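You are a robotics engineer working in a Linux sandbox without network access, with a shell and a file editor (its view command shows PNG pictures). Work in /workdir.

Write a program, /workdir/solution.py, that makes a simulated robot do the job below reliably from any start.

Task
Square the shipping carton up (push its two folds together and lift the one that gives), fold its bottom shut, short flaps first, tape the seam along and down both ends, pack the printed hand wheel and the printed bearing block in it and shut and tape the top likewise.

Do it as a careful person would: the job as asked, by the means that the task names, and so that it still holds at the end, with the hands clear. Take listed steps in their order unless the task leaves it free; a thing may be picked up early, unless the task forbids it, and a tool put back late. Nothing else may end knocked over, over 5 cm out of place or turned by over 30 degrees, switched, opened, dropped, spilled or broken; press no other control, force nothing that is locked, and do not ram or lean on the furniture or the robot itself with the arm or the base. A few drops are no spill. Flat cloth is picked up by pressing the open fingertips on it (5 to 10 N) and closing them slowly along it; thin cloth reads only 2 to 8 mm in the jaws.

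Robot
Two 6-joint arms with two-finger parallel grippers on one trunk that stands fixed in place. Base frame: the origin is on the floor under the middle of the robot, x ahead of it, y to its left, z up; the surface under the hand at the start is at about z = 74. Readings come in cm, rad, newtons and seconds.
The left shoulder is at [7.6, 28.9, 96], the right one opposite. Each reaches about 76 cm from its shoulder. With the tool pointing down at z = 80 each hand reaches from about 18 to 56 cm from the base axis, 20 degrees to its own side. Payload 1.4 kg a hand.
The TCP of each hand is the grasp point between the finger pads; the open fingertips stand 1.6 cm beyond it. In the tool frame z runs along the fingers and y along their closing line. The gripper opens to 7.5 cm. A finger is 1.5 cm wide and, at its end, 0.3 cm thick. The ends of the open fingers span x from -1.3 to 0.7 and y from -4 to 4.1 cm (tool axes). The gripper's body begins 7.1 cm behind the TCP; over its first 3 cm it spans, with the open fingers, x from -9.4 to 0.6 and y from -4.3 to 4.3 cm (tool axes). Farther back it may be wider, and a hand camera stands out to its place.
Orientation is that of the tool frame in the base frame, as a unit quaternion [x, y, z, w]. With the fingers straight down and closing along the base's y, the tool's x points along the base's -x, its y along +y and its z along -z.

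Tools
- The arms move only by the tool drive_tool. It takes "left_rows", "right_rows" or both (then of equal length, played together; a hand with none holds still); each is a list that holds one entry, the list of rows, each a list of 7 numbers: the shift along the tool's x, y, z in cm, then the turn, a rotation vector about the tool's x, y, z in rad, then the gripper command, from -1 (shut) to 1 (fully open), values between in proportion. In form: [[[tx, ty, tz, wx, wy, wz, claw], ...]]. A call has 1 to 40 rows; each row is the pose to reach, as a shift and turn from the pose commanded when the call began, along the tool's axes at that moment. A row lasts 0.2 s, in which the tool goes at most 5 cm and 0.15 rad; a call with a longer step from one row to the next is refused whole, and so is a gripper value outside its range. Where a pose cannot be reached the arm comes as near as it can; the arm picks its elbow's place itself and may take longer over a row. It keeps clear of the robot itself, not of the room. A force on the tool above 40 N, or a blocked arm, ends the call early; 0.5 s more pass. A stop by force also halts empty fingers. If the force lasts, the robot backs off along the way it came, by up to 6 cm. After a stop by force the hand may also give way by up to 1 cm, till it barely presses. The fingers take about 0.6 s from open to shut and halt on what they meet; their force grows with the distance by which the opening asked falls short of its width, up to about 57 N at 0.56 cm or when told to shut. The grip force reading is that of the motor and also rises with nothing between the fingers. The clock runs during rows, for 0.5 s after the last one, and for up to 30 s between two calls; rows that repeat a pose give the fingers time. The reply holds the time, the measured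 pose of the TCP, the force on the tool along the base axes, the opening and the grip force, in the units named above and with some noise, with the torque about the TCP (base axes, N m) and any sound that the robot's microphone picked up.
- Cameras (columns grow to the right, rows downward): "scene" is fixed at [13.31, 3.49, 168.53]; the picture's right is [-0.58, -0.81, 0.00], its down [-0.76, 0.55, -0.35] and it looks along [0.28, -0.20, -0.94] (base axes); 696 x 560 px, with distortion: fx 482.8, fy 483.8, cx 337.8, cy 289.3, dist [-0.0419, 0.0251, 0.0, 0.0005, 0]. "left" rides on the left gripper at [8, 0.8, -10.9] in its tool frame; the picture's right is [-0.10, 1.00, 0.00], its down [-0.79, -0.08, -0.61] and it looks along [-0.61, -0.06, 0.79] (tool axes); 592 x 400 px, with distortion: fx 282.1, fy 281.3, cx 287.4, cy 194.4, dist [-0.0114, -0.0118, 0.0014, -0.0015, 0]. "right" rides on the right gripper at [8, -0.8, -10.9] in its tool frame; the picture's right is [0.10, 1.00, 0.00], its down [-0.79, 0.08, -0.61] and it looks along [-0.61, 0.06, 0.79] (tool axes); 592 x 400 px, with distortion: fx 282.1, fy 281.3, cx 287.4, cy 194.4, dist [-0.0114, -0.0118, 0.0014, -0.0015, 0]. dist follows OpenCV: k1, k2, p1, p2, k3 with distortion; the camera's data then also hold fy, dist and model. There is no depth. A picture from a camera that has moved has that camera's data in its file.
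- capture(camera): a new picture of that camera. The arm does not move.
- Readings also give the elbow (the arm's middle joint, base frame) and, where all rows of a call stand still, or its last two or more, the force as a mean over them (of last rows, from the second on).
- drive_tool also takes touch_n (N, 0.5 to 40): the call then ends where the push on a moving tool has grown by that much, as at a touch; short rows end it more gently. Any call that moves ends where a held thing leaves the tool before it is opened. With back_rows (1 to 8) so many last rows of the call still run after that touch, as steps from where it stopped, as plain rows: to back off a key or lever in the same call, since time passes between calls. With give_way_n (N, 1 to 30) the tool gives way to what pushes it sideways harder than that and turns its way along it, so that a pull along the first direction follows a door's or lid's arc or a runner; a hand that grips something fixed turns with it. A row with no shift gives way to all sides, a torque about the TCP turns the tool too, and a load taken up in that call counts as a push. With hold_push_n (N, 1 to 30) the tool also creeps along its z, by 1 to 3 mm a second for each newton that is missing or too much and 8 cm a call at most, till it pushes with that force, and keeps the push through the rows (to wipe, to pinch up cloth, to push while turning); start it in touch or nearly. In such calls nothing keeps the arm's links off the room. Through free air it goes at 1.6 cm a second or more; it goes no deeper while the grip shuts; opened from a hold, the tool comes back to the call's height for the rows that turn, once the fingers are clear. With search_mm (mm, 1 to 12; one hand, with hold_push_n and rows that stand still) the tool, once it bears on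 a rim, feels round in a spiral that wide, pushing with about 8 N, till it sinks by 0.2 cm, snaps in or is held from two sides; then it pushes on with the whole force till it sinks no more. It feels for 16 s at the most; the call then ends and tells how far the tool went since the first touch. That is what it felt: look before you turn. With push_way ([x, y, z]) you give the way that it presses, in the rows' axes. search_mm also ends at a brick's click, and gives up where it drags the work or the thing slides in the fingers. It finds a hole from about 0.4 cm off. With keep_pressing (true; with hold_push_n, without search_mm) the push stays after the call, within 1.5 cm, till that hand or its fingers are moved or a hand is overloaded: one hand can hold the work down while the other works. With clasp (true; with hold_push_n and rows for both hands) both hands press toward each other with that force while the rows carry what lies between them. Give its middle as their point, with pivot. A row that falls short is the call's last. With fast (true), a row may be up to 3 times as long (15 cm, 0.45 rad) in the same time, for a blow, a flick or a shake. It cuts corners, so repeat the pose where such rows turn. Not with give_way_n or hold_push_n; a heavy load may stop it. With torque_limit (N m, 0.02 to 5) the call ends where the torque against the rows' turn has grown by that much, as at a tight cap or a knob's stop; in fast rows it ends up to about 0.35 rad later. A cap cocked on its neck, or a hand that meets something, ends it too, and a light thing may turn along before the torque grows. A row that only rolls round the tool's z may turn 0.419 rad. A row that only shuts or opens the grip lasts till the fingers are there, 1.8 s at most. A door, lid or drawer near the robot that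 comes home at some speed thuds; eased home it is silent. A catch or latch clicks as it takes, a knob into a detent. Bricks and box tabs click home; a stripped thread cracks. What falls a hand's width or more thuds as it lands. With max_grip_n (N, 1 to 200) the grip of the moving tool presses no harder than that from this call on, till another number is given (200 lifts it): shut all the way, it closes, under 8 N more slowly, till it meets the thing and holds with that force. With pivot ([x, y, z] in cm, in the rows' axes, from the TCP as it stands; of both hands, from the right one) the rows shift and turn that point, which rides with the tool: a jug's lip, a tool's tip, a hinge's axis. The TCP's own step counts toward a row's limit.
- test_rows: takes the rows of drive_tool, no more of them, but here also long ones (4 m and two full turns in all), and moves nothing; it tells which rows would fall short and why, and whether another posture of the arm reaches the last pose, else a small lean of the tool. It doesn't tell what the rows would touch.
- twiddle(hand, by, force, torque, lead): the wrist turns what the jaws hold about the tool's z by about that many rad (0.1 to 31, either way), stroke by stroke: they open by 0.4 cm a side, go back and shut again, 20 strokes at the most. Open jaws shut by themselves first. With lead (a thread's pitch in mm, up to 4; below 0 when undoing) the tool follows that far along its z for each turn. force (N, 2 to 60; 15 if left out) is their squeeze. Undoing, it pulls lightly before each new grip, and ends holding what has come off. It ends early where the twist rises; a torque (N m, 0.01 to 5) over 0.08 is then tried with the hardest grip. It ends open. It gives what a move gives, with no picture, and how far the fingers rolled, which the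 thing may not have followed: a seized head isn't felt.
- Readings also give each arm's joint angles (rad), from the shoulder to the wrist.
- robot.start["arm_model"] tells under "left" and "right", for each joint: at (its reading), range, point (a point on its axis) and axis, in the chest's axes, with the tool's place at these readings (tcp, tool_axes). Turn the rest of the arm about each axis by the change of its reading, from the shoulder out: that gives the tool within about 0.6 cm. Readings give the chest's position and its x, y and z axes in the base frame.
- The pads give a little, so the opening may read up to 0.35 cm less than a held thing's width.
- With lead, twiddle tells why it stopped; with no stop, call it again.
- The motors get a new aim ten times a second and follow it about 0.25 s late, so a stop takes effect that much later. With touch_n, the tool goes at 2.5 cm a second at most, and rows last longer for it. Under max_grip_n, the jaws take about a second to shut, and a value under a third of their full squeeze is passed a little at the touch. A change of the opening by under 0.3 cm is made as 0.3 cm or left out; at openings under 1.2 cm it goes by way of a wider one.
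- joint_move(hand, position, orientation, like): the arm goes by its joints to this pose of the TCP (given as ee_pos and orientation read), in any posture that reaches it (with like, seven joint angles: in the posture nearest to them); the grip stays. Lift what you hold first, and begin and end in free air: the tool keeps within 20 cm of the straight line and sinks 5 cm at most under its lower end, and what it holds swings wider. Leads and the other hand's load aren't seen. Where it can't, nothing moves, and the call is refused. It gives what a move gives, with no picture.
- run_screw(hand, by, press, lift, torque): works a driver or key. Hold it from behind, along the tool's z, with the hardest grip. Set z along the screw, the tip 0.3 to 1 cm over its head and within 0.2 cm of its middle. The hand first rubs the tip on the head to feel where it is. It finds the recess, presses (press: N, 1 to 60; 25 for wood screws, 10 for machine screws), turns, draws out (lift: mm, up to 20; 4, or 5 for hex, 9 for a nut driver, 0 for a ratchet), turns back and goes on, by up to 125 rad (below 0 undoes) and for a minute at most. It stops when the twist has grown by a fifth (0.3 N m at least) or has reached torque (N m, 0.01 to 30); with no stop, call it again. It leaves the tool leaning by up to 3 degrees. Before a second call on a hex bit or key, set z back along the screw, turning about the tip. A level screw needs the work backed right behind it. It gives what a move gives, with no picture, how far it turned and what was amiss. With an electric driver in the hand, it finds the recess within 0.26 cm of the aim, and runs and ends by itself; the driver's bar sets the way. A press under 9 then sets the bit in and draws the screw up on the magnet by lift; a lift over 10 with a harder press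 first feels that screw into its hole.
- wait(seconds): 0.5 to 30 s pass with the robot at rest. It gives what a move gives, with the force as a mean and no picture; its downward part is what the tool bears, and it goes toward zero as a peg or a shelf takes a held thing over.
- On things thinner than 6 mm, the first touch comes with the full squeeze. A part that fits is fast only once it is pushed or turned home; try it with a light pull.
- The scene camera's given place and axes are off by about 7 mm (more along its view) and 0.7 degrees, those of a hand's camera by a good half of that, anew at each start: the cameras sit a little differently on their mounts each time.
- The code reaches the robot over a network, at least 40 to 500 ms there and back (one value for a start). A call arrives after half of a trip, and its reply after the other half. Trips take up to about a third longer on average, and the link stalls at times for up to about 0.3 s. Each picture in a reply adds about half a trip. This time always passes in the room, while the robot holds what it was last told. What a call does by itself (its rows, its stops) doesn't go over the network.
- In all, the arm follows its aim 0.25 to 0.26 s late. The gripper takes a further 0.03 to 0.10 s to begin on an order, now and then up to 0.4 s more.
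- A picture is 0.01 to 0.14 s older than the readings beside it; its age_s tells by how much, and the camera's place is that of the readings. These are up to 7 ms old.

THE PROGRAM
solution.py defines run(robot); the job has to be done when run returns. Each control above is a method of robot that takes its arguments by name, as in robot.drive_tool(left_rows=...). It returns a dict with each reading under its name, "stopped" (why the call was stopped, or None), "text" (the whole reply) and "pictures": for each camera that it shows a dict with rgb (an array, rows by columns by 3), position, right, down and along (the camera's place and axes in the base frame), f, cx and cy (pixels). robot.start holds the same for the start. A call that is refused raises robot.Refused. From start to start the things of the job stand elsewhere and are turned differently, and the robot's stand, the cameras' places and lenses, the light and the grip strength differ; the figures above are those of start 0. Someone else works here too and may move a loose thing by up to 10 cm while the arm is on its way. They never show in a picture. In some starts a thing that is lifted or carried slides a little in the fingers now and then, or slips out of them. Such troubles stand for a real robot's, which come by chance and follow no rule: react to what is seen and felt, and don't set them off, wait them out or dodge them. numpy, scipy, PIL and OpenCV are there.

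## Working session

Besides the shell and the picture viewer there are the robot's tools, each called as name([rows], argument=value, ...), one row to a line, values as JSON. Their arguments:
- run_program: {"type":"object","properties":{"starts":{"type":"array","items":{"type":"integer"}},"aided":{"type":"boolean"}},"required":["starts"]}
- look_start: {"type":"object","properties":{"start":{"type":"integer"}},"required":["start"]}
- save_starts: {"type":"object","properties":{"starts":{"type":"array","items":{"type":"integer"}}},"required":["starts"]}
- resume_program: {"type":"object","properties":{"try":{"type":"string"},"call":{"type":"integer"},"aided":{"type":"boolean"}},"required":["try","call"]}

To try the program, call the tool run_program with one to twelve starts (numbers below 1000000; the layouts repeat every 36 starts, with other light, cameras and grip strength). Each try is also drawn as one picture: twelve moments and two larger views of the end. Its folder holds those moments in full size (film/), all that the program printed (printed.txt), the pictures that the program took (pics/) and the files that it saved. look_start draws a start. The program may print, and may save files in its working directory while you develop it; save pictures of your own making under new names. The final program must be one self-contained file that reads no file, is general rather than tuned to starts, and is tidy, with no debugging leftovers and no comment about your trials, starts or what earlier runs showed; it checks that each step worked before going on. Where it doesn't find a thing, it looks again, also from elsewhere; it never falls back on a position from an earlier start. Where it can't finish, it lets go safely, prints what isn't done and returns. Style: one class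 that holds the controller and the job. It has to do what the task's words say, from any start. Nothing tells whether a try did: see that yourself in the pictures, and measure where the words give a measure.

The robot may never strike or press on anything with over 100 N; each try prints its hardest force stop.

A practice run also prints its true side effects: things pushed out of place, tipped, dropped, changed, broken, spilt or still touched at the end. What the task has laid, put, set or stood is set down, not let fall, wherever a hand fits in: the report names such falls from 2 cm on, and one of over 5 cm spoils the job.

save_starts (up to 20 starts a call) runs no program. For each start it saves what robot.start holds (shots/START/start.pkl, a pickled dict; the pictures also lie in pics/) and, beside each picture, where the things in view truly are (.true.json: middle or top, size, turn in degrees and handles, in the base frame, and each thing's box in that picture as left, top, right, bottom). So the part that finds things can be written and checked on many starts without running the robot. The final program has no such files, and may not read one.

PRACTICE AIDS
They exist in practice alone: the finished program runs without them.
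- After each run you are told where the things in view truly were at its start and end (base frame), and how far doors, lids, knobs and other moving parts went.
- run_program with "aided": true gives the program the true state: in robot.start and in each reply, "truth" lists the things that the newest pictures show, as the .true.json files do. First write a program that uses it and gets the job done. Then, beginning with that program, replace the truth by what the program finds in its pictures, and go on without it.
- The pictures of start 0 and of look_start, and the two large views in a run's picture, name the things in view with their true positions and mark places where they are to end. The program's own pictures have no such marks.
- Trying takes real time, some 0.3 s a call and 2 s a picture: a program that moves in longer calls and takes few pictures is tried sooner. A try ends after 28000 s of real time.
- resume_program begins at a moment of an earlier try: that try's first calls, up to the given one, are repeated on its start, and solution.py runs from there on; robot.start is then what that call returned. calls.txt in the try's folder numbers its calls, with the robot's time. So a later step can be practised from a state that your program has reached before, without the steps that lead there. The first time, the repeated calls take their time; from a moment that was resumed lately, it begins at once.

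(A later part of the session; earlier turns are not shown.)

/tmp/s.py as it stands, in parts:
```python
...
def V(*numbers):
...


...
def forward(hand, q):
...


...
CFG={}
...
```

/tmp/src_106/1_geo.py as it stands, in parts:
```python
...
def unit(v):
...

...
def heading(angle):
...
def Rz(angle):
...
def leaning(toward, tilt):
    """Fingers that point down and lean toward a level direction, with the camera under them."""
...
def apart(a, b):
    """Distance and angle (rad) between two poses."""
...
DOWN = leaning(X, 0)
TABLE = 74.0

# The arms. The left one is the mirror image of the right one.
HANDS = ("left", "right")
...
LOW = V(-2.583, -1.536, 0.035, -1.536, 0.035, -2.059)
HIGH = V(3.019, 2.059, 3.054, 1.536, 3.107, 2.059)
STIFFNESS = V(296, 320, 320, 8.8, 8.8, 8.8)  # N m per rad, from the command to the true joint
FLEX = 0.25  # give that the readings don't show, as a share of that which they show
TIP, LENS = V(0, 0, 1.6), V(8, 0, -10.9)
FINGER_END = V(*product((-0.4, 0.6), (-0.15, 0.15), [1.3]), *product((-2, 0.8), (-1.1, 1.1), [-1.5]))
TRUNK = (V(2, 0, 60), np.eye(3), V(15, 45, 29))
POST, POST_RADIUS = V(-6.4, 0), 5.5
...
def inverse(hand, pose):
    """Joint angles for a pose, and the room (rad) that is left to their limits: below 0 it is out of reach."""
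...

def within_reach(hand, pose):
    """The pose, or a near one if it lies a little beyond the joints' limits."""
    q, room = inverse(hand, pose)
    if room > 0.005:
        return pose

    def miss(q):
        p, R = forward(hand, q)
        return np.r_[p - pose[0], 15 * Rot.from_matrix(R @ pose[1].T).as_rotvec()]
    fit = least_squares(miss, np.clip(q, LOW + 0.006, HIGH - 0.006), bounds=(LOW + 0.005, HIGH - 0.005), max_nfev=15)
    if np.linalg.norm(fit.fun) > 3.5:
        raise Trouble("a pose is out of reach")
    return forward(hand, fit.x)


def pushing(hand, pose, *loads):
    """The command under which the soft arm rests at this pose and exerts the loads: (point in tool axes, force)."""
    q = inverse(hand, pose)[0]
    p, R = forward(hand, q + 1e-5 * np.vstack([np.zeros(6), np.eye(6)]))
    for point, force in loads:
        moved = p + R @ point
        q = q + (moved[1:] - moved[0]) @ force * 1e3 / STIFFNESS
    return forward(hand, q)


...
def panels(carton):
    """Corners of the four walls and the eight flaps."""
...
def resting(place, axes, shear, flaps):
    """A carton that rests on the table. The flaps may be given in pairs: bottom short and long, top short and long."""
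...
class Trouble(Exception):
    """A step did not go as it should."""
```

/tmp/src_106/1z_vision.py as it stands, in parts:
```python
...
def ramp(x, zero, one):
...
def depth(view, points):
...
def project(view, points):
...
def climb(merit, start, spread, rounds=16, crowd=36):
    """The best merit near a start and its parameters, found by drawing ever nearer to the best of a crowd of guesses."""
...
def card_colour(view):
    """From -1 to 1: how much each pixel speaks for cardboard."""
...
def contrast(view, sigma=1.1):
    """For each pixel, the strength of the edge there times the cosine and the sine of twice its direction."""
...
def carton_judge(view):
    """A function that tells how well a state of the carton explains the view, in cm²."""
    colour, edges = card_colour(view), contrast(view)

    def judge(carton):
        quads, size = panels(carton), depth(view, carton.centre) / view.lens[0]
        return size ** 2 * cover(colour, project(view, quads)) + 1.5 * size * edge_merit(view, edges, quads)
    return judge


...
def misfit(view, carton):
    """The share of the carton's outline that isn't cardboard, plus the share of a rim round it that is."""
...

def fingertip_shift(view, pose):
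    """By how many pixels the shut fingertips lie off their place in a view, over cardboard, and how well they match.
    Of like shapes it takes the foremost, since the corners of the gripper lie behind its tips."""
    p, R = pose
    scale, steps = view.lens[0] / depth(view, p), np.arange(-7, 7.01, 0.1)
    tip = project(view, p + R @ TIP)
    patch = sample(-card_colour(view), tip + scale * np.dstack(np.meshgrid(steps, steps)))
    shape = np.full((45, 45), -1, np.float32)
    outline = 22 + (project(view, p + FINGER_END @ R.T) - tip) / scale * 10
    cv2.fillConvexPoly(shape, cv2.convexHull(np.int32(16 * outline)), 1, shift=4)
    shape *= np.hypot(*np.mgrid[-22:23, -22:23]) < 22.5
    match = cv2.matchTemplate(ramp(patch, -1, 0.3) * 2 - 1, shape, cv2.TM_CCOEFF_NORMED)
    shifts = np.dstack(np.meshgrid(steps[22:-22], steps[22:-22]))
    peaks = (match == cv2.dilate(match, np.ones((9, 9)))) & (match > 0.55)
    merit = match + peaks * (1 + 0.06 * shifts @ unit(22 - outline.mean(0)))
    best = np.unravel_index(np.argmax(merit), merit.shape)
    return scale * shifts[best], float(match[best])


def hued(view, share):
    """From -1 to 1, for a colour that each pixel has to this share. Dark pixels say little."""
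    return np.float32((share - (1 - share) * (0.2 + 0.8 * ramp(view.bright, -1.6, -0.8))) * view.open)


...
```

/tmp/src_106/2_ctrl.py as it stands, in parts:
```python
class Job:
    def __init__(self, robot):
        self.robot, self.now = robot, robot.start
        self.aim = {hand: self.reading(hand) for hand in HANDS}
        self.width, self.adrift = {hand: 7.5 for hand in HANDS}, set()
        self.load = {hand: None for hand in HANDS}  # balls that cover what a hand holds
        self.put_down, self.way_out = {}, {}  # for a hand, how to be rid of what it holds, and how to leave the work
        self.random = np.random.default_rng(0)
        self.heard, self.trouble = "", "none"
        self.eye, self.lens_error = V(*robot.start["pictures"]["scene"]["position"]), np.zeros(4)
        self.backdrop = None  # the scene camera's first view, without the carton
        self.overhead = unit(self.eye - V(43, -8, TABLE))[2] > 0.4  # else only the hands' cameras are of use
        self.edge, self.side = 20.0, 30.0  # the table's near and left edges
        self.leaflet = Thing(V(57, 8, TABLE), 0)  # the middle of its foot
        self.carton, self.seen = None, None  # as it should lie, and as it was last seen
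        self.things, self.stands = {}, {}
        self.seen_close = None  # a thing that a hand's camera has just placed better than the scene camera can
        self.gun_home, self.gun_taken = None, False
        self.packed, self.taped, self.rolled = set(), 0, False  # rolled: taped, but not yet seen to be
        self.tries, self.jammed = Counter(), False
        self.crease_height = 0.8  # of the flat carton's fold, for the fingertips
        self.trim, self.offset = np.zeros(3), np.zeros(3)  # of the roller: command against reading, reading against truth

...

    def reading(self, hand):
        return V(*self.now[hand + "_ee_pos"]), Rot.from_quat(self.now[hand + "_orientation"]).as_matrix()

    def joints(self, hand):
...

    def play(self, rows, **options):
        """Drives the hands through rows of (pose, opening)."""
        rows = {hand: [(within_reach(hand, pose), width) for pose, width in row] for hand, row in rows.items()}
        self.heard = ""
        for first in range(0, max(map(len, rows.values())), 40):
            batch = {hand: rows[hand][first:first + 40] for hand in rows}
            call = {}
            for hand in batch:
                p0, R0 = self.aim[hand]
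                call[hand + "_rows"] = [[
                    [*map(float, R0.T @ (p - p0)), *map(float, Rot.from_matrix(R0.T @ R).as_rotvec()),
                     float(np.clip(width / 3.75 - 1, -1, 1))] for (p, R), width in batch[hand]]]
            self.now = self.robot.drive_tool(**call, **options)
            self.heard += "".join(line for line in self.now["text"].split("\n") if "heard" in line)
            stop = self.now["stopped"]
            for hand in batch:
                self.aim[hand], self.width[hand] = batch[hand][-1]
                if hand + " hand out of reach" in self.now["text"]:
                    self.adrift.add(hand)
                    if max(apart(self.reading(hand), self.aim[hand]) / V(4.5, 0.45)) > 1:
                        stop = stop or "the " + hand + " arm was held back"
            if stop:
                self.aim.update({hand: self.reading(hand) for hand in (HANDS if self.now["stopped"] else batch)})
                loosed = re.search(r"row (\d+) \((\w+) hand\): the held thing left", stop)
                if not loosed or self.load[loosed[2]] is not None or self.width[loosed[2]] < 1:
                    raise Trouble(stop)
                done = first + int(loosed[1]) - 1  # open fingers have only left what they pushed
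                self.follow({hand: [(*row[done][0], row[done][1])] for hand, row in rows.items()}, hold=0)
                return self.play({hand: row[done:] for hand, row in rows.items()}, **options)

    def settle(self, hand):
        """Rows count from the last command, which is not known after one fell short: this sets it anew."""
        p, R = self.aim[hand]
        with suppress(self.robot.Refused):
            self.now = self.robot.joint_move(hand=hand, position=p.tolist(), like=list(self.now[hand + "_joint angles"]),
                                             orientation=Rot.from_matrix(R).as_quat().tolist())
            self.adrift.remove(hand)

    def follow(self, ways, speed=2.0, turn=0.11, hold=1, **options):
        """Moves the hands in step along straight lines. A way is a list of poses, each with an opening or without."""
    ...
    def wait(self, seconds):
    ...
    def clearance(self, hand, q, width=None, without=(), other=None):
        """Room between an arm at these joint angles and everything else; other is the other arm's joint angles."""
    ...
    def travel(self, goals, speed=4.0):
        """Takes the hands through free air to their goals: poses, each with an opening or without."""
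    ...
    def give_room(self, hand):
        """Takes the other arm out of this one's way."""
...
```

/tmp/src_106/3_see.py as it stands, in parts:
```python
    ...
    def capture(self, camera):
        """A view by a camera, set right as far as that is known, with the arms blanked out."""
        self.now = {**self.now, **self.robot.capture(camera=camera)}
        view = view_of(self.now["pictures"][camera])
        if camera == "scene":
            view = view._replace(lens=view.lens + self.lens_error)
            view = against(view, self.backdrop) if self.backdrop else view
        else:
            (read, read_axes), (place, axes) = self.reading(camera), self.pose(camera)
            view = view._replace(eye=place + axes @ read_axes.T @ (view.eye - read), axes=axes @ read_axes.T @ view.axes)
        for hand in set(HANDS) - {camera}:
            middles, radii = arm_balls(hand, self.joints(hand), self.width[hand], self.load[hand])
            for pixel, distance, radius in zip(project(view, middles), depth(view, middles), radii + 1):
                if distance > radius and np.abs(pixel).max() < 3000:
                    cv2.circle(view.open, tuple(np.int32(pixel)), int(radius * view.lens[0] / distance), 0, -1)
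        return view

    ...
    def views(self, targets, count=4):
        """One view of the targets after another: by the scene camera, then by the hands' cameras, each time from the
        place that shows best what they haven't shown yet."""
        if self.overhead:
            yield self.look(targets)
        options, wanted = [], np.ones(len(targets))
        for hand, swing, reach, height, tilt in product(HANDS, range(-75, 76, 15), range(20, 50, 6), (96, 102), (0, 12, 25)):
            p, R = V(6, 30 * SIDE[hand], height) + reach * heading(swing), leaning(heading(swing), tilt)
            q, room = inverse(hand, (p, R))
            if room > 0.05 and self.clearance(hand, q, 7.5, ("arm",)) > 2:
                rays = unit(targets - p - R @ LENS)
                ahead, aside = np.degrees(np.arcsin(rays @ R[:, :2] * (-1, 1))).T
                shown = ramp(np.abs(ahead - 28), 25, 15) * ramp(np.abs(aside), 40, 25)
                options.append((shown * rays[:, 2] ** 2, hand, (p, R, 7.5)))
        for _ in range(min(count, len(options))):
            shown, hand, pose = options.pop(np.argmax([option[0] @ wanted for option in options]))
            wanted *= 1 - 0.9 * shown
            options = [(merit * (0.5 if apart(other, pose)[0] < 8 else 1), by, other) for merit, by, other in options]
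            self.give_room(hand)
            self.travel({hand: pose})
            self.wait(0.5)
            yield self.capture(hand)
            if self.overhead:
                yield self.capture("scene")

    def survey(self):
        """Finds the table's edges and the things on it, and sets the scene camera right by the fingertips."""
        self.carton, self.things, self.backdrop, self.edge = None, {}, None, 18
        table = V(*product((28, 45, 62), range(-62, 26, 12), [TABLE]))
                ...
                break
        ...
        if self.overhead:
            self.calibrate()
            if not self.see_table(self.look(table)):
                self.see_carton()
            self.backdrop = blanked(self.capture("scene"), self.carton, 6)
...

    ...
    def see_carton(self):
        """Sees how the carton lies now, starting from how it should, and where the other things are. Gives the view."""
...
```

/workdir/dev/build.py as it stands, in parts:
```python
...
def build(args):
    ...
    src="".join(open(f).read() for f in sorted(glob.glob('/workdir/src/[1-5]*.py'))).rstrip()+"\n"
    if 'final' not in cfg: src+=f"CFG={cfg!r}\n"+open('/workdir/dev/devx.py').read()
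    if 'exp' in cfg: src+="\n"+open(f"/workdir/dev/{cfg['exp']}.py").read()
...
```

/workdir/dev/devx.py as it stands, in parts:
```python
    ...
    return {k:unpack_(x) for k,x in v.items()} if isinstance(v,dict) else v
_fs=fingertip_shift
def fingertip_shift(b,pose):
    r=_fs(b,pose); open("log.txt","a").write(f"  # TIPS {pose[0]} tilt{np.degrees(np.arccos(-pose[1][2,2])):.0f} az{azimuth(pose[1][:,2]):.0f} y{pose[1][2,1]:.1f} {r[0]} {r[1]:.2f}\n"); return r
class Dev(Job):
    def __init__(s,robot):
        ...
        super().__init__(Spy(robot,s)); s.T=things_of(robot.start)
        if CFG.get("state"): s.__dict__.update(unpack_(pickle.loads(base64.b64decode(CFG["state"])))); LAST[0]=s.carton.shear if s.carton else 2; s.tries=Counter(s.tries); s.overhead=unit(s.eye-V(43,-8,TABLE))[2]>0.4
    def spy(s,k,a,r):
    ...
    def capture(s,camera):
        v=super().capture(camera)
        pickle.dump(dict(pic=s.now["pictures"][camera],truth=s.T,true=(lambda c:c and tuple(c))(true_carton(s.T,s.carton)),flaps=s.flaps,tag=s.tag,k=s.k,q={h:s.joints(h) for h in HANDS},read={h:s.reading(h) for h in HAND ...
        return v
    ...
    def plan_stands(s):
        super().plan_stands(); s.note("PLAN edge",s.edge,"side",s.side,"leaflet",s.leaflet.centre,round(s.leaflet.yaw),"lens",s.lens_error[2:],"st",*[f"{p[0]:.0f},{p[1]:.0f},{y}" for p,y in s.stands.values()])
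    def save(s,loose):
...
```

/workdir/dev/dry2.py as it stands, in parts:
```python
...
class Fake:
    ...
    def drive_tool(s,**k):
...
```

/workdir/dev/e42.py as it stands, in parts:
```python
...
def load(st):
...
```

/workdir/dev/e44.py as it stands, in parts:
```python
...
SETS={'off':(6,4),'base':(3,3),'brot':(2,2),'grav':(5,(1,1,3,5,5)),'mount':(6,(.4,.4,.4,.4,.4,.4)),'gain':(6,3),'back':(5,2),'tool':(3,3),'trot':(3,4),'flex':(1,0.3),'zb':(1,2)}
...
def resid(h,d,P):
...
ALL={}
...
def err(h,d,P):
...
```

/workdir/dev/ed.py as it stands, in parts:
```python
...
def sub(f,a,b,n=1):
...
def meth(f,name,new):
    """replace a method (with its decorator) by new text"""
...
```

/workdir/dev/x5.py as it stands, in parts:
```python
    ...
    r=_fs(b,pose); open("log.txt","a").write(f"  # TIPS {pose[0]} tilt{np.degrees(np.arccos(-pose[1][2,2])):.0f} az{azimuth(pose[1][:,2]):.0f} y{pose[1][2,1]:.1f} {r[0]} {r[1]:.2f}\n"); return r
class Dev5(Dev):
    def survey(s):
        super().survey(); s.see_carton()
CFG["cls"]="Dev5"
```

```bash
cd /workdir; cat > dev/e46.py <<'E'
exec(open('/workdir/dev/e44.py').read().split('\nif __name__')[0])
m0=model; QR=V(0,0.5,2.0,0.64,1.57,0)
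def model(h,d,P):
    p,R=m0(h,d,P); return p-(forward(h,QR+np.radians(P['off']))[0]-forward(h,QR)[0]),R
sig=V(.4,.8,.6,4,1.2,4,*[.35]*6,.2,.2,.2)
def joint(common):
    cs=np.concatenate([np.ones(SETS[n][0])*SETS[n][1] for n in common]) if common else np.zeros(0); cut=np.cumsum([SETS[n][0] for n in common])[:-1]
    K=list(ALL); n=len(cs)
    def PP(x,i):
        C=dict(zip(common,np.split(x[:n]*cs,cut))) if common else {}; y=x[n+15*i:n+15*i+15]*sig
        C['off']=y[:6]; C['mount']=y[6:12]+C.get('mount',0); C['base']=y[12:]+C.get('base',0); return C
    def f(x): return np.r_[np.concatenate([resid(k[1],d,PP(x,i)) for i,k in enumerate(K) for d in ALL[k]]),x]
    from scipy.sparse import lil_matrix
    N=n+15*len(K); M=sum(6*len(ALL[k]) for k in K); S=lil_matrix((M+N,N)); r=0
    for i,k in enumerate(K):
        m=6*len(ALL[k]); S[r:r+m,:n]=1; S[r:r+m,n+15*i:n+15*i+15]=1; r+=m
    for j in range(N): S[M+j,j]=1
    s=least_squares(f,np.zeros(N),jac_sparsity=S,loss='soft_l1',f_scale=1.5,max_nfev=25)
    E=np.array([err(k[1],d,PP(s.x,i)) for i,k in enumerate(K) for d in ALL[k]])
    print(common,"cost %.0f"%s.cost,"median",np.median(E,0).round(2).tolist(),"90%",np.percentile(E,90,axis=0).round(2).tolist(),(s.x[:n]*cs).round(2).tolist())
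    O=np.array([PP(s.x,i)['off'] for i in range(len(K))]); print("   off mean",O.mean(0),"sd",O.std(0),flush=True)
for a in sys.argv[1:]: joint(a.split('+'))
E
export OMP_NUM_THREADS=1; (python3 dev/e46.py base base+grav base+mount > /tmp/o1 2>&1 &  python3 dev/e46.py base+back base+flex base+grav+back+mount  > /tmp/o2 2>&1; wait); cat /tmp/o1 /tmp/o2 | sed 's/  */ /g; s/\[ /[/g; s/\. / /g'
```

```text
['base'] cost 489 median [0.43, 0.85] 90% [1.03, 2.0] [0.06, 0.04, -0.32]
 off mean [0.2 0.8 -0.1 2.7 0.3 -1.4] sd [0.2 0.3 0.5 2.6 0.8 2.6]
['base', 'grav'] cost 477 median [0.42, 0.84] 90% [1.04, 2.06] [0.38, 0.02, -0.07, 0.05, 0.04, 0.27, -0.06, 0.56]
 off mean [0.2 0.2 -0.2 2.6 0.3 -1.4] sd [0.2 0.3 0.4 2.6 0.8 2.6]
['base', 'mount'] cost 487 median [0.43, 0.86] 90% [1.03, 1.99] [0.05, 0.05, -0.31, -0.07, -0.03, 0.13, -0.03, -0.19, 0.02]
 off mean [0.2 0.8 -0.1 2.7 0.3 -1.4] sd [0.2 0.3 0.5 2.6 0.8 2.6]
['base', 'back'] cost 481 median [0.41, 0.86] 90% [1.03, 2.09] [0.14, 0.04, -0.07, 0.51, -0.16, 0.16, 0.01, 0.04]
 off mean [0.2 0.4 -0 2.5 0.3 -1.4] sd [0.2 0.3 0.5 2.6 0.8 2.6]
['base', 'flex'] cost 485 median [0.42, 0.84] 90% [1.02, 1.99] [0.05, 0.04, -0.35, -0.24]
 off mean [0.2 0.8 -0.1 2.6 0.3 -1.4] sd [0.2 0.4 0.4 2.6 0.8 2.6]
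['base', 'grav', 'back', 'mount'] cost 472 median [0.41, 0.84] 90% [1.02, 2.12] [0.23, 0.02, -0.1, 0.04, 0.05, 0.14, -0.4, 4.04, 0.12, -0.25, 0.1, 0.09, -0.3, -0.06, -0.04, 0.11, -0.04, -0.21, 0.02]
 off mean [0.2 0.2 -0 2.6 0.3 -1.4] sd [0.2 0.3 0.4 2.6 0.8 2.6]
```

```bash
cd /workdir; cat dev/ed.py; cat > /tmp/ed1.py <<'E'
exec(open('/workdir/dev/ed.py').read())
G,VV,C,S='src/1_geo.py','src/1z_vision.py','src/2_ctrl.py','src/3_see.py'
sub(G,'''FLEX = 0.25  # give that the readings don't show, as a share of that which they show
''','''FLEX = 0.25  # give that the readings don't show, as a share of that which they show
SLACK = np.radians(V(0.3, 0.7, 0.6, 4, 1.1, 3.5))  # how far the joints' readings may be off
TRUED = V(0, 0.5, 2, 0.64, 1.57, 0)  # at these joint angles the tool's place is read rightly all the same
''')
sub(G,'''FINGER_END = V(*product((-0.4, 0.6), (-0.15, 0.15), [1.3]), *product((-2, 0.8), (-1.1, 1.1), [-1.5]))
''','')
s=open(G).read(); a=s.index('def within_reach'); b=s.index('def pushing')
s=s[:a]+'''def drift(hand, slack):
    return forward(hand, TRUED + slack)[0] - forward(hand, TRUED)[0]


def actual(hand, pose, slack):
    """Where the tool truly is at a pose that the robot reads or is told, if its joints are off by the slack."""
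    p, R = forward(hand, inverse(hand, pose)[0] + slack)
    return p - drift(hand, slack), R


def nominal(hand, pose, slack):
    """What to tell the robot to get a pose, or a near one if it lies a little beyond the joints' limits."""
    pose = (pose[0] + drift(hand, slack), pose[1])

    def miss(q):
        p, R = forward(hand, q + slack)
        return np.r_[p - pose[0], 15 * Rot.from_matrix(R @ pose[1].T).as_rotvec()]
    q = np.clip(inverse(hand, pose)[0] - slack, LOW + 0.006, HIGH - 0.006)
    if np.linalg.norm(miss(q)) > 0.01:
        q = least_squares(miss, q, bounds=(LOW + 0.005, HIGH - 0.005), max_nfev=15).x
        if np.linalg.norm(miss(q)) > 4:
            raise Trouble("a pose is out of reach")
    return forward(hand, q)


'''+s[b:]
open(G,'w').write(s)
sub(C,'''        self.aim = {hand: self.reading(hand) for hand in HANDS}
''','''        self.slack = {hand: np.zeros(6) for hand in HANDS}
        self.command = {hand: self.read(hand) for hand in HANDS}
''')
sub(C,'''    def reading(self, hand):
        return V(*self.now[hand + "_ee_pos"]), Rot.from_quat(self.now[hand + "_orientation"]).as_matrix()
''','''    def read(self, hand):
        return V(*self.now[hand + "_ee_pos"]), Rot.from_quat(self.now[hand + "_orientation"]).as_matrix()

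    def reading(self, hand):
        return actual(hand, self.read(hand), self.slack[hand])

    def aim(self, hand):
        return actual(hand, self.command[hand], self.slack[hand])
''')
meth(C,'play','''    def play(self, rows, **options):
        """Drives the hands through rows of (pose, opening)."""
        commands = {hand: [(nominal(hand, pose, self.slack[hand]), width) for pose, width in row] for hand, row in rows.items()}
        self.heard = ""
        for first in range(0, max(map(len, rows.values())), 40):
            batch = {hand: commands[hand][first:first + 40] for hand in rows}
            call = {}
            for hand in batch:
                p0, R0 = self.command[hand]
                call[hand + "_rows"] = [[
                    [*map(float, R0.T @ (p - p0)), *map(float, Rot.from_matrix(R0.T @ R).as_rotvec()),
                     float(np.clip(width / 3.75 - 1, -1, 1))] for (p, R), width in batch[hand]]]
            self.now = self.robot.drive_tool(**call, **options)
            self.heard += "".join(line for line in self.now["text"].split("\\n") if "heard" in line)
            stop = self.now["stopped"]
            for hand in batch:
                self.command[hand], self.width[hand] = batch[hand][-1]
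                if hand + " hand out of reach" in self.now["text"]:
                    self.adrift.add(hand)
                    if max(apart(self.read(hand), self.command[hand]) / V(4.5, 0.45)) > 1:
                        stop = stop or "the " + hand + " arm was held back"
            if stop:
                self.command.update({hand: self.read(hand) for hand in (HANDS if self.now["stopped"] else batch)})
                loosed = re.search(r"row (\\d+) \\((\\w+) hand\\): the held thing left", stop)
                if not loosed or self.load[loosed[2]] is not None or self.width[loosed[2]] < 1:
                    raise Trouble(stop)
                done = first + int(loosed[1]) - 1  # open fingers have only left what they pushed
                self.follow({hand: [(*row[done][0], row[done][1])] for hand, row in rows.items()}, hold=0)
                return self.play({hand: row[done:] for hand, row in rows.items()}, **options)
''')
sub(C,'''        p, R = self.aim[hand]
        with suppress''','''        p, R = self.command[hand]
        with suppress''')
import re,glob
for f in glob.glob('src/*.py'):
    s=open(f).read(); s=re.sub(r'self\.aim\[(\w+)\]',r'self.aim(\1)',s); open(f,'w').write(s)
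sub(S,'self.reading(camera), self.pose(camera)','self.read(camera), self.pose(camera)')
s=open(VV).read(); a=s.index('def fingertip_shift'); b=s.index('def hued')
s=s[:a]+'''def sighting(view, carton):
    """The flat carton, moved and turned in space until it fits a view whose own pose is in doubt."""
    judge = carton_judge(view)

    def moved(x):
        return carton._replace(centre=carton.centre + x[:3], axes=Rot.from_rotvec(np.radians(x[3:])).as_matrix() @ carton.axes)
    x = np.zeros(6)
    for spread in ((2, 2, 2, 2, 2, 3), (0.4, 0.4, 0.4, 1.5, 1.5, 1)):
        x = climb(lambda x: judge(moved(x)), x, spread, 18)[1]
    return moved(x)


'''+s[b:]
open(VV,'w').write(s)
sub(VV,'''    colour, edges = card_colour(view), contrast(view)

    def judge(carton):
        quads, size = panels(carton), depth(view, carton.centre) / view.lens[0]
''','''    colour, edges = card_colour(view), contrast(view)
    size = np.linalg.norm(view.eye - MIDDLE) / view.lens[0]

    def judge(carton):
        quads = panels(carton)
''')
sub(G,'TABLE = 74.0\n','TABLE = 74.0\nMIDDLE = V(43, -10, TABLE + 8)  # of the room in which the work is done\n')
sub(C,'unit(self.eye - V(43, -8, TABLE))[2] > 0.4','unit(self.eye - MIDDLE)[2] > 0.35')
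meth(S,'calibrate','''    def vantages(self, hand):
        """Poses from which a hand's camera looks down on the flat carton, from ever other sides."""
        options = []
        for way, tilt, distance in product(range(-120, 121, 15), range(-20, 41, 10), (28, 33, 38)):
            ray, R = leaning(heading(way), tilt + 20)[:, 2], leaning(heading(way), tilt)
            pose = (self.carton.centre - distance * ray - R @ LENS, R)
            q, reach = inverse(hand, pose)
            if reach > 0.15 and self.clearance(hand, q, 7.5, ("arm",)) > 3 and abs(q[4] - 1.57) < 0.6:
                options.append((-tilt / 40 - abs(distance - 33) / 20 - abs(q[5]) / 4, pose))
        for _ in range(min(5, len(options))):
            pose = max(options, key=lambda option: option[0])[1]
            options = [(merit - 2 * ramp(apart(other, pose)[1], 1.2, 0), other) for merit, other in options]
            yield pose

    def calibrate(self):
        """Finds the errors of the joints' readings and of the scene camera that best explain how the flat carton shows
        to the hands' cameras."""
        carton, sightings = self.carton, []

        def miss(x):
            misses = [x]
            for hand, pose, middle, axes in sightings:
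                own = x[3:12] if hand == "left" else x[12:]
                p, R = actual(hand, pose, own[:6] * SLACK)
                misses += [(p + R @ (middle + 0.3 * own[6:]) - carton.centre - doubt * x[:3] * V(1, 1, 0)) / 0.25,
                           Rot.from_matrix(R @ axes @ carton.axes.T @ Rz(-0.6 * doubt * x[2])).as_rotvec() / 0.015]
            return np.concatenate(misses)
        x, doubt = np.zeros(21), 0.9 if self.overhead else 4
        for hand in HANDS:
            self.give_room(hand)
            count = 0
            for pose in self.vantages(hand):
                self.travel({hand: (*pose, 7.5)})
                self.wait(0.5)
                view = self.capture(hand)
                seen, (p, R) = sighting(view, carton), self.pose(hand)
                if misfit(view, seen) < 0.15:
                    sightings.append((hand, nominal(hand, (p, R), self.slack[hand]), R.T @ (seen.centre - p), R.T @ seen.axes))
                    x = least_squares(miss, x, loss="soft_l1", f_scale=1.5).x
                    self.slack = {"left": x[3:9] * SLACK, "right": x[12:18] * SLACK}
                    count += 1
                if count == 3:
                    break
            if not count:
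                raise Trouble("the " + hand + " hand's camera does not see the carton")
        self.carton = self.seen = resting(carton.centre + doubt * x[:3], Rz(0.6 * doubt * x[2]) @ carton.axes, carton.shear, carton.flaps)
        view = self.capture("scene")
        self.lens_error[2:] += project(view, carton.centre) - project(view, self.carton.centre)
''')
sub(S,'''        if self.overhead:
            self.calibrate()
            if not''','''        self.calibrate()
        if self.overhead:
            if not''')
sub(S,"Finds the table's edges and the things on it, and sets the scene camera right by the fingertips.","Finds the table's edges and the things on it, and sets the arms and the scene camera right.")
D='dev/devx.py'
s=open(D).read(); a=s.index('_fs=fingertip_shift'); b=s.index('class Dev(Job)')
s=s[:a]+'''_sg=sighting
def sighting(view,carton):
    c=_sg(view,carton); open("log.txt","a").write(f"  # SIGHT {c.centre-carton.centre} {np.degrees(Rot.from_matrix(c.axes@carton.axes.T).as_rotvec())} mis{misfit(view,c):.2f}\\n"); return c
'''+s[b:]
s=s.replace('read={h:s.reading(h) for h in HANDS}','read={h:s.read(h) for h in HANDS},aim=dict(s.command),slack=dict(s.slack)').replace('s.overhead=unit(s.eye-V(43,-8,TABLE))[2]>0.4','s.overhead=unit(s.eye-MIDDLE)[2]>0.35')
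s=s.replace('''"lens",s.lens_error[2:],''','''"lens",s.lens_error[2:],"slack",*np.degrees(list(s.slack.values())),''')
open(D,'w').write(s)
open('dev/x5.py','w').write('''class Dev5(Dev):
    def survey(s):
        super().survey(); s.see_carton()
CFG["cls"]="Dev5"
''')
E
python3 /tmp/ed1.py; grep -n "aim\b" src/*.py | grep -v "self.aim(" ; grep -n within_reach src/*.py; python3 dev/build.py steps=1
```

```text
import re
def sub(f,a,b,n=1):
    f='/workdir/'+f; s=open(f).read(); assert s.count(a)>=1,(f,a); open(f,'w').write(s.replace(a,b) if n==0 else s.replace(a,b,n))
def meth(f,name,new):
    """replace a method (with its decorator) by new text"""
    f='/workdir/'+f; s=open(f).read()
    m=re.search(r"^(    @\w+\n)?    def "+name+r"\(.*?(?=^    def |^    @|^    # ----|^class |^def |\Z)",s,re.S|re.M); assert m,(f,name)
    open(f,'w').write(s[:m.start()]+(new.strip('\n')+"\n\n" if new.strip() else "")+s[m.end():])
src/2_ctrl.py:33:    def aim(self, hand):
```

run_program(starts=[113,116,118,126,127], aided=true)

```text
start 113: the program ran to its end; ended at 63 s after 25 calls; force stops 0; side effects: none; picture: runs/108_start113/film.png
truly, at the start (base frame, cm): shipping carton middle [43.2, -20.5, 74.2], turned -90.0 degrees; printed hand wheel middle [30.4, 1.7, 75.5], turned -97.0 degrees; shipping carton inside top [39.0, -20.5, 81.8], turned -90.0 degrees; printed bearing block middle [53.9, -5.1, 75.7], turned -125.0 degrees; shipping carton front bottom flap middle [34.6, -20.5, 74.2], turned to 0.0 degrees (shut 90.0, open 0.0); shipping carton left bottom flap middle [35.0, -17.5, 74.8], turned to 0.0 degrees (shut 90.0, open 0.0); shipping carton back bottom flap middle [34.6, -35.5, 75.1], turned to 0.0 degrees (shut 90.0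, open 0.0); shipping carton left wall middle [43.2, -17.5, 74.8], turned to 2.0 degrees (shut 90.0, open 0.0); shipping carton back wall middle [43.2, -35.5, 75.1], turned to 178.0 degrees (shut 90.0, open 0.0); shipping carton left top flap middle [51.4, -17.5, 74.8], turned to 0.0 degrees (shut 90.0, open 0.0); shipping carton front top flap middle [51.8, -20.5, 74.2], turned to 0.0 degrees (shut 90.0, open 0.0); shipping carton back top flap middle [51.8, -35.5, 75.1], turned to 0.0 degrees (shut 90.0, open 0.0); red tape gun middle [46.6, -59.1, 76.9], turned 10.0 degrees
truly, at the end (base frame, cm): shipping carton middle [43.2, -20.5, 74.2], turned -90.0 degrees; printed hand wheel middle [30.4, 1.7, 75.5], turned -97.0 degrees; shipping carton inside top [39.0, -20.5, 81.8], turned -90.0 degrees; printed bearing block middle [53.9, -5.1, 75.7], turned -125.0 degrees; red tape gun middle [46.6, -59.1, 76.9], turned 10.0 degrees; shipping carton right bottom flap middle [35.0, -38.5, 74.4], turned to -0.0 degrees (shut 90.0, open 0.0); shipping carton back wall middle [43.2, -35.5, 75.1], turned to 178.0 degrees (shut 90.0, open 0.0); shipping carton back bottom flap middle [34.6, -35.5, 75.1], turned to 0.0 degrees (shut 90.0, open 0.0); shipping carton back top flap middle [51.8, -35.5, 75.1], turned to 0.0 degrees (shut 90.0, open 0.0); stepper driver middle [41.5, -74.0, 75.1], turned 82.0 degrees; stepper driver middle [48.9, -74.0, 75.1], turned -5.0 degrees; stepper driver middle [45.2, -79.5, 75.1], turned -98.0 degrees; stepper driver middle [37.7, -79.5, 75.1], turned -90.0 degrees; stepper driver middle [52.7, -79.5, 75.1], turned 100.0 degrees; shipping carton front bottom flap middle [34.6, -20.5, 74.2], turned to 0.0 degrees (shut 90.0, open 0.0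); shipping carton front top flap middle [51.8, -20.5, 74.2], turned to 0.0 degrees (shut 90.0, open 0.0)
truly, parts that move: shipping carton front bottom flap turns from 90 (shut) to 0 (open) degrees: 0 at the start, 0 to 0 on the way, 0 at the end; shipping carton left bottom flap turns from 90 (shut) to 0 (open) degrees: 0 at the start, 0 to 0 on the way, 0 at the end; shipping carton back bottom flap turns from 90 (shut) to 0 (open) degrees: 0 at the start, 0 to 0 on the way, 0 at the end; shipping carton left wall turns from 90 (shut) to 0 (open) degrees: 2 at the start, 2 to 2 on the way, 2 at the end; shipping carton back wall turns from 90 (shut) to 0 (open) degrees: 178 at the start, 178 to 178 on the way, 178 at the end; shipping carton left top flap turns from 90 (shut) to 0 (open) degrees: 0 at the start, 0 to 0 on the way, 0 at the end; shipping carton front top flap turns from 90 (shut) to 0 (open) degrees: 0 at the start, 0 to 0 on the way, 0 at the end; shipping carton back top flap turns from 90 (shut) to 0 (open) degrees: 0 at the start, 0 to 0 on the way, 0 at the end
END open the flat carton calls 25 t 60 err 
Done: the carton is packed and taped.

start 116: the program ran to its end; ended at 61 s after 25 calls; force stops 0; side effects: none; picture: runs/108_start116/film.png
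truly, at the start (base frame, cm): shipping carton middle [49.6, -17.5, 74.2], turned -103.0 degrees; printed hand wheel middle [52.1, 9.9, 75.5], turned 8.0 degrees; shipping carton inside top [45.5, -16.5, 81.8], turned -103.0 degrees; printed bearing block middle [44.0, 3.8, 75.7], turned -54.0 degrees; shipping carton back bottom flap middle [37.8, -30.0, 75.1], turned to 0.0 degrees (shut 90.0, open 0.0); shipping carton front bottom flap middle [41.2, -15.5, 74.2], turned to 0.0 degrees (shut 90.0, open 0.0); shipping carton left bottom flap middle [42.3, -12.6, 74.8], turned to 0.0 degrees (shut 90.0, open 0.0); shipping carton back wall middle [46.2, -32.0, 75.1], turned to 178.0 degrees (shut 90.0, open 0.0); shipping carton left wall middle [50.3, -14.5, 74.8], turned to 2.0 degrees (shut 90.0, open 0.0); shipping carton back top flap middle [54.6, -34.1, 75.1], turned to 0.0 degrees (shut 90.0, open 0.0); shipping carton left top flap middle [58.4, -16.5, 74.8], turned to 0.0 degrees (shut 90.0, open 0.0); shipping carton front top flap middle [58.0, -19.5, 74.2], turned to 0.0 degrees (shut 90.0, open 0.0); red tape gun middle [48.8, -52.7, 76.9], turned 13.0 degrees
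truly, at the end (base frame, cm): printed hand wheel middle [52.1, 9.9, 75.5], turned 8.0 degrees; shipping carton inside top [45.5, -16.5, 81.8], turned -103.0 degrees; printed bearing block middle [44.0, 3.8, 75.7], turned -54.0 degrees; stepper driver middle [46.5, -69.0, 75.1], turned 82.0 degrees; stepper driver middle [42.7, -74.5, 75.1], turned -90.0 degrees; red tape gun middle [48.8, -52.7, 76.9], turned 13.0 degrees; stepper driver middle [53.9, -69.0, 75.1], turned -5.0 degrees; stepper driver middle [50.2, -74.5, 75.1], turned -98.0 degrees; stepper driver middle [57.7, -74.5, 75.1], turned 100.0 degrees; shipping carton right wall middle [45.5, -35.0, 74.4], turned to 2.0 degrees (shut 90.0, open 0.0); shipping carton right top flap middle [53.5, -36.9, 74.4], turned to -0.0 degrees (shut 90.0, open 0.0); shipping carton back wall middle [46.2, -32.0, 75.1], turned to 178.0 degrees (shut 90.0, open 0.0); shipping carton back bottom flap middle [37.8, -30.0, 75.1], turned to 0.0 degrees (shut 90.0, open 0.0); fan mount middle [39.2, -91.0, 74.7], turned -90.0 degrees; shipping carton back top flap middle [54.6, -34.1, 75.1], turned to 0.0 degrees (shut 90.0, open 0.0); control unit middle [53.2, -91.0, 78.6], turned -90.0 degrees
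truly, parts that move: shipping carton back bottom flap turns from 90 (shut) to 0 (open) degrees: 0 at the start, 0 to 0 on the way, 0 at the end; shipping carton front bottom flap turns from 90 (shut) to 0 (open) degrees: 0 at the start, 0 to 0 on the way, 0 at the end; shipping carton left bottom flap turns from 90 (shut) to 0 (open) degrees: 0 at the start, 0 to 0 on the way, 0 at the end; shipping carton back wall turns from 90 (shut) to 0 (open) degrees: 178 at the start, 178 to 178 on the way, 178 at the end; shipping carton left wall turns from 90 (shut) to 0 (open) degrees: 2 at the start, 2 to 2 on the way, 2 at the end; shipping carton back top flap turns from 90 (shut) to 0 (open) degrees: 0 at the start, 0 to 0 on the way, 0 at the end; shipping carton left top flap turns from 90 (shut) to 0 (open) degrees: 0 at the start, 0 to 0 on the way, 0 at the end; shipping carton front top flap turns from 90 (shut) to 0 (open) degrees: 0 at the start, 0 to 0 on the way, 0 at the end
END open the flat carton calls 25 t 58 err 
Done: the carton is packed and taped.

start 118: the program ran to its end; ended at 73 s after 37 calls; force stops 0; side effects: none; picture: runs/108_start118/film.png
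truly, at the start (base frame, cm): printed hand wheel middle [59.0, 1.0, 75.5], turned -139.0 degrees; shipping carton inside top [49.0, -15.5, 81.8], turned -90.0 degrees; printed bearing block middle [43.4, 11.3, 75.7], turned 150.0 degrees; shipping carton back bottom flap middle [44.6, -30.5, 75.1], turned to 0.0 degrees (shut 90.0, open 0.0); shipping carton front bottom flap middle [44.6, -15.5, 74.2], turned to 0.0 degrees (shut 90.0, open 0.0); shipping carton right bottom flap middle [45.0, -33.5, 74.4], turned to -0.0 degrees (shut 90.0, open 0.0); shipping carton left bottom flap middle [45.0, -12.5, 74.8], turned to 0.0 degrees (shut 90.0, open 0.0); shipping carton back wall middle [53.2, -30.5, 75.1], turned to 178.0 degrees (shut 90.0, open 0.0); shipping carton right wall middle [53.2, -33.5, 74.4], turned to 2.0 degrees (shut 90.0, open 0.0); shipping carton left wall middle [53.2, -12.5, 74.8], turned to 2.0 degrees (shut 90.0, open 0.0); shipping carton back top flap middle [61.8, -30.5, 75.1], turned to 0.0 degrees (shut 90.0, open 0.0); shipping carton right top flap middle [61.4, -33.5, 74.4], turned to -0.0 degrees (shut 90.0, open 0.0); shipping carton front top flap middle [61.8, -15.5, 74.2], turned to 0.0 degrees (shut 90.0, open 0.0); shipping carton left top flap middle [61.4, -12.5, 74.8], turned to 0.0 degrees (shut 90.0, open 0.0)
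truly, at the end (base frame, cm): shipping carton middle [53.2, -15.5, 74.2], turned -90.0 degrees; printed hand wheel middle [59.0, 1.0, 75.5], turned -139.0 degrees; shipping carton inside top [49.0, -15.5, 81.8], turned -90.0 degrees; printed bearing block middle [43.4, 11.3, 75.7], turned 150.0 degrees; shipping carton right bottom flap middle [45.0, -33.5, 74.4], turned to -0.0 degrees (shut 90.0, open 0.0); shipping carton back bottom flap middle [44.6, -30.5, 75.1], turned to 0.0 degrees (shut 90.0, open 0.0); shipping carton right wall middle [53.2, -33.5, 74.4], turned to 2.0 degrees (shut 90.0, open 0.0); shipping carton back wall middle [53.2, -30.5, 75.1], turned to 178.0 degrees (shut 90.0, open 0.0); red tape gun middle [56.6, -54.1, 76.9], turned 10.0 degrees; shipping carton front bottom flap middle [44.6, -15.5, 74.2], turned to 0.0 degrees (shut 90.0, open 0.0); stepper driver middle [51.5, -69.0, 75.1], turned 82.0 degrees; shipping carton right top flap middle [61.4, -33.5, 74.4], turned to -0.0 degrees (shut 90.0, open 0.0); shipping carton left bottom flap middle [45.0, -12.5, 74.8], turned to 0.0 degrees (shut 90.0, open 0.0)
truly, parts that move: shipping carton back bottom flap turns from 90 (shut) to 0 (open) degrees: 0 at the start, 0 to 0 on the way, 0 at the end; shipping carton front bottom flap turns from 90 (shut) to 0 (open) degrees: 0 at the start, 0 to 0 on the way, 0 at the end; shipping carton right bottom flap turns from 90 (shut) to 0 (open) degrees: -0 at the start, -0 to -0 on the way, -0 at the end; shipping carton left bottom flap turns from 90 (shut) to 0 (open) degrees: 0 at the start, 0 to 0 on the way, 0 at the end; shipping carton back wall turns from 90 (shut) to 0 (open) degrees: 178 at the start, 178 to 178 on the way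, 178 at the end; shipping carton right wall turns from 90 (shut) to 0 (open) degrees: 2 at the start, 2 to 2 on the way, 2 at the end; shipping carton left wall turns from 90 (shut) to 0 (open) degrees: 2 at the start, 2 to 2 on the way, 2 at the end; shipping carton back top flap turns from 90 (shut) to 0 (open) degrees: 0 at the start, 0 to 0 on the way, 0 at the end
END open the flat carton calls 37 t 73 err 
Done: the carton is packed and taped.

start 126: the program ran to its end; ended at 60 s after 25 calls; force stops 0; side effects: none; picture: runs/108_start126/film.png
truly, at the start (base frame, cm): shipping carton middle [44.7, -12.5, 74.2], turned -89.0 degrees; printed hand wheel middle [35.5, 9.3, 75.5], turned 100.0 degrees; shipping carton inside top [40.5, -12.6, 81.8], turned -89.0 degrees; printed bearing block middle [47.3, 11.1, 75.7], turned 165.0 degrees; shipping carton back bottom flap middle [36.5, -27.7, 75.1], turned to 0.0 degrees (shut 90.0, open 0.0); shipping carton front bottom flap middle [36.1, -12.7, 74.2], turned to 0.0 degrees (shut 90.0, open 0.0); shipping carton back wall middle [45.1, -27.5, 75.1], turned to 178.0 degrees (shut 90.0, open 0.0); shipping carton left bottom flap middle [36.4, -9.7, 74.8], turned to 0.0 degrees (shut 90.0, open 0.0); shipping carton left wall middle [44.6, -9.5, 74.8], turned to 2.0 degrees (shut 90.0, open 0.0); shipping carton back top flap middle [53.7, -27.2, 75.1], turned to 0.0 degrees (shut 90.0, open 0.0); shipping carton front top flap middle [53.3, -12.3, 74.2], turned to 0.0 degrees (shut 90.0, open 0.0); shipping carton left top flap middle [52.9, -9.3, 74.8], turned to 0.0 degrees (shut 90.0, open 0.0); red tape gun middle [50.8, -51.5, 76.9], turned 3.0 degrees
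truly, at the end (base frame, cm): shipping carton middle [44.7, -12.5, 74.2], turned -89.0 degrees; printed hand wheel middle [35.5, 9.3, 75.5], turned 100.0 degrees; shipping carton inside top [40.5, -12.6, 81.8], turned -89.0 degrees; printed bearing block middle [47.3, 11.1, 75.7], turned 165.0 degrees; red tape gun middle [50.8, -51.5, 76.9], turned 3.0 degrees; stepper driver middle [41.5, -64.0, 75.1], turned 82.0 degrees; stepper driver middle [48.9, -64.0, 75.1], turned -5.0 degrees; stepper driver middle [45.2, -69.5, 75.1], turned -98.0 degrees; stepper driver middle [37.7, -69.5, 75.1], turned -90.0 degrees; stepper driver middle [52.7, -69.5, 75.1], turned 100.0 degrees; shipping carton back wall middle [45.1, -27.5, 75.1], turned to 178.0 degrees (shut 90.0, open 0.0); shipping carton back bottom flap middle [36.5, -27.7, 75.1], turned to 0.0 degrees (shut 90.0, open 0.0); shipping carton right top flap middle [53.4, -30.3, 74.4], turned to -0.0 degrees (shut 90.0, open 0.0); shipping carton back top flap middle [53.7, -27.2, 75.1], turned to 0.0 degrees (shut 90.0, open 0.0); control unit middle [48.2, -86.0, 78.6], turned -90.0 degrees; fan mount middle [34.2, -86.0, 74.7], turned -90.0 degrees
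truly, parts that move: shipping carton back bottom flap turns from 90 (shut) to 0 (open) degrees: 0 at the start, 0 to 0 on the way, 0 at the end; shipping carton front bottom flap turns from 90 (shut) to 0 (open) degrees: 0 at the start, 0 to 0 on the way, 0 at the end; shipping carton back wall turns from 90 (shut) to 0 (open) degrees: 178 at the start, 178 to 178 on the way, 178 at the end; shipping carton left bottom flap turns from 90 (shut) to 0 (open) degrees: 0 at the start, 0 to 0 on the way, 0 at the end; shipping carton left wall turns from 90 (shut) to 0 (open) degrees: 2 at the start, 2 to 2 on the way, 2 at the end; shipping carton back top flap turns from 90 (shut) to 0 (open) degrees: 0 at the start, 0 to 0 on the way, 0 at the end; shipping carton front top flap turns from 90 (shut) to 0 (open) degrees: 0 at the start, 0 to 0 on the way, 0 at the end; shipping carton left top flap turns from 90 (shut) to 0 (open) degrees: 0 at the start, 0 to 0 on the way, 0 at the end
END open the flat carton calls 25 t 57 err 
Done: the carton is packed and taped.

start 127: the program ran to its end; ended at 59 s after 25 calls; force stops 0; side effects: none; picture: runs/108_start127/film.png
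truly, at the start (base frame, cm): shipping carton middle [51.1, -16.5, 74.2], turned -91.0 degrees; printed hand wheel middle [45.6, 7.1, 75.5], turned 140.0 degrees; shipping carton inside top [46.9, -16.4, 81.8], turned -91.0 degrees; printed bearing block middle [32.5, -1.9, 75.7], turned 8.0 degrees; shipping carton back bottom flap middle [42.2, -31.3, 75.1], turned to 0.0 degrees (shut 90.0, open 0.0); shipping carton front bottom flap middle [42.5, -16.3, 74.2], turned to 0.0 degrees (shut 90.0, open 0.0); shipping carton left bottom flap middle [42.9, -13.3, 74.8], turned to 0.0 degrees (shut 90.0, open 0.0); shipping carton back wall middle [50.8, -31.4, 75.1], turned to 178.0 degrees (shut 90.0, open 0.0); shipping carton left wall middle [51.2, -13.4, 74.8], turned to 2.0 degrees (shut 90.0, open 0.0); red tape gun middle [43.8, -50.8, 76.9], turned 5.0 degrees; shipping carton back top flap middle [59.5, -31.6, 75.1], turned to 0.0 degrees (shut 90.0, open 0.0); shipping carton front top flap middle [59.7, -16.6, 74.2], turned to 0.0 degrees (shut 90.0, open 0.0); shipping carton left top flap middle [59.4, -13.6, 74.8], turned to 0.0 degrees (shut 90.0, open 0.0); carton leaflet middle [74.1, -18.4, 87.3], turned -85.0 degrees
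truly, at the end (base frame, cm): shipping carton middle [51.1, -16.5, 74.2], turned -91.0 degrees; printed hand wheel middle [45.6, 7.1, 75.5], turned 140.0 degrees; shipping carton inside top [46.9, -16.4, 81.8], turned -91.0 degrees; printed bearing block middle [32.5, -1.9, 75.7], turned 8.0 degrees; red tape gun middle [43.8, -50.8, 76.9], turned 5.0 degrees; stepper driver middle [41.5, -69.0, 75.1], turned 82.0 degrees; stepper driver middle [37.7, -74.5, 75.1], turned -90.0 degrees; shipping carton right bottom flap middle [42.5, -34.3, 74.4], turned to -0.0 degrees (shut 90.0, open 0.0); shipping carton back bottom flap middle [42.2, -31.3, 75.1], turned to 0.0 degrees (shut 90.0, open 0.0); stepper driver middle [48.9, -69.0, 75.1], turned -5.0 degrees; stepper driver middle [45.2, -74.5, 75.1], turned -98.0 degrees; shipping carton right wall middle [50.8, -34.5, 74.4], turned to 2.0 degrees (shut 90.0, open 0.0); shipping carton back wall middle [50.8, -31.4, 75.1], turned to 178.0 degrees (shut 90.0, open 0.0); stepper driver middle [52.7, -74.5, 75.1], turned 100.0 degrees; shipping carton right top flap middle [59.0, -34.6, 74.4], turned to -0.0 degrees (shut 90.0, open 0.0); shipping carton back top flap middle [59.5, -31.6, 75.1], turned to 0.0 degrees (shut 90.0, open 0.0)
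truly, parts that move: shipping carton back bottom flap turns from 90 (shut) to 0 (open) degrees: 0 at the start, 0 to 0 on the way, 0 at the end; shipping carton front bottom flap turns from 90 (shut) to 0 (open) degrees: 0 at the start, 0 to 0 on the way, 0 at the end; shipping carton left bottom flap turns from 90 (shut) to 0 (open) degrees: 0 at the start, 0 to 0 on the way, 0 at the end; shipping carton back wall turns from 90 (shut) to 0 (open) degrees: 178 at the start, 178 to 178 on the way, 178 at the end; shipping carton left wall turns from 90 (shut) to 0 (open) degrees: 2 at the start, 2 to 2 on the way, 2 at the end; shipping carton back top flap turns from 90 (shut) to 0 (open) degrees: 0 at the start, 0 to 0 on the way, 0 at the end; shipping carton front top flap turns from 90 (shut) to 0 (open) degrees: 0 at the start, 0 to 0 on the way, 0 at the end; shipping carton left top flap turns from 90 (shut) to 0 (open) degrees: 0 at the start, 0 to 0 on the way, 0 at the end
END open the flat carton calls 25 t 56 err 
Done: the carton is packed and taped.
```

```bash
cd /workdir; for s in 113 116 118 126 127; do echo $s; python3 dev/lg.py 108:$s 0 0 n | grep -v STEP; done
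```

```text
113
# SIGHT [0.4 -0.9 2] [-3.7 1.5 7] mis0.01
# SIGHT [-0 0.4 0.7] [0.4 0.9 -0.2] mis0.02
# SIGHT [0.6 -0.1 0.6] [0.9 0.2 0.3] mis0.01
# SIGHT [1.6 0.6 0.6] [0.1 -5.3 -0.4] mis0.03
# SIGHT [0.9 -0.2 0.8] [2.8 -1.9 0.6] mis0.06
# SIGHT [1.3 -0.2 -0] [0 1.3 0.7] mis0.02
# PLAN edge 24.5 side 10.5 leaflet [66.5 -30.2 74] 0 lens [2.3 3.3] slack [0 0.9 0.1 1.5 0.1 -7.4] [0 0.2 0.1 4.1 -0.4 -0.5] st 42,-7,-25 45,-1,-13
116
# SIGHT [0.4 -2.4 3.7] [-5.2 -4.2 0.6] mis0.03
# SIGHT [0.1 0.7 0.3] [0.4 0.8 0.3] mis0.03
# SIGHT [0.7 0.9 0.4] [0.8 0.5 -0.1] mis0.02
# SIGHT [-0.7 0.3 1] [-1.3 -0.9 -0.8] mis0.05
# SIGHT [-0.8 -0.9 0.9] [-3.3 1.4 -0.7] mis0.02
# SIGHT [-0.2 0.7 0.4] [-0.7 0.7 -0.1] mis0.02
# PLAN edge 29.5 side 15.25 leaflet [75.7 -17.2 74] 3 lens [0.7 -0.9] slack [0.2 0.4 0 6.3 -0.4 -0.9] [0 0.8 0.4 -3 -1.2 -0.4] st 42,-7,-25 47,1,-16
118
# SIGHT [0.2 -1.8 0.7] [-1.3 0.7 2.2] mis0.01
# SIGHT [-0.1 -1.8 0.3] [-0 -0.4 0.1] mis0.01
# SIGHT [0.7 -1.2 0.2] [-0.1 1.4 -0] mis0.05
# SIGHT [0.1 0.5 0] [4.7 -6.1 -4.3] mis0.03
# SIGHT [-0 -0.7 -0.1] [1.3 -2.6 0.5] mis0.04
# SIGHT [-0.2 -0.3 -0.7] [-0.1 0.2 0] mis0.01
# PLAN edge 34.5 side 14.25 leaflet [75.8 -24.9 74] -3 lens [-0.7 -5.6] slack [0.1 0.1 0 1.1 0.2 -2.2] [-0 0.5 0.2 5 2 -4] st 46,-9,-28 48,1,-16
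126
# SIGHT [1.7 -1.6 1.2] [-0.9 -2.7 0] mis0.01
# SIGHT [0.9 -0.2 -0.1] [-0.3 0.3 -0.1] mis0.01
# SIGHT [1.2 -0.1 0.4] [0.5 -0.3 0.1] mis0.02
# SIGHT [2.2 0.7 1.6] [2 -6.9 2.5] mis0.06
# SIGHT [2.2 -0.9 1.8] [-3.6 1.6 0.2] mis0.04
# SIGHT [0.7 -0.1 0.8] [0.6 -2.5 -0.7] mis0.02
# PLAN edge 25.0 side 20.0 leaflet [67.9 -18.6 74] -14 lens [6.4 2.5] slack [0.1 -0 0.1 2.7 -0.7 0.6] [0.1 0.5 0.2 4.2 0.5 3.3] st 42,-7,-25 45,-1,-13
127
# SIGHT [-1.3 -1.9 3] [-3.8 -2.5 0.2] mis0.02
# SIGHT [-1 0.5 0.4] [0.7 0.9 -0] mis0.02
# SIGHT [-0.1 -0.1 0.7] [0.3 -0.1 0.1] mis0.04
# SIGHT [-0 0.5 1.5] [3 -0.2 -3.5] mis0.06
# SIGHT [-0.8 0.3 1] [-1.2 -2.8 -0.8] mis0.03
# SIGHT [-0.9 0.6 0.3] [-0.8 -0.9 0] mis0.01
# PLAN edge 24.5 side 15.0 leaflet [64.5 -19.2 74] 5 lens [-0.5 -5.2] slack [0 0.4 0 4.2 -0 -0.4] [-0.1 0.7 0.3 0.8 1.4 -4.1] st 42,-7,-25 45,-7,-22
```

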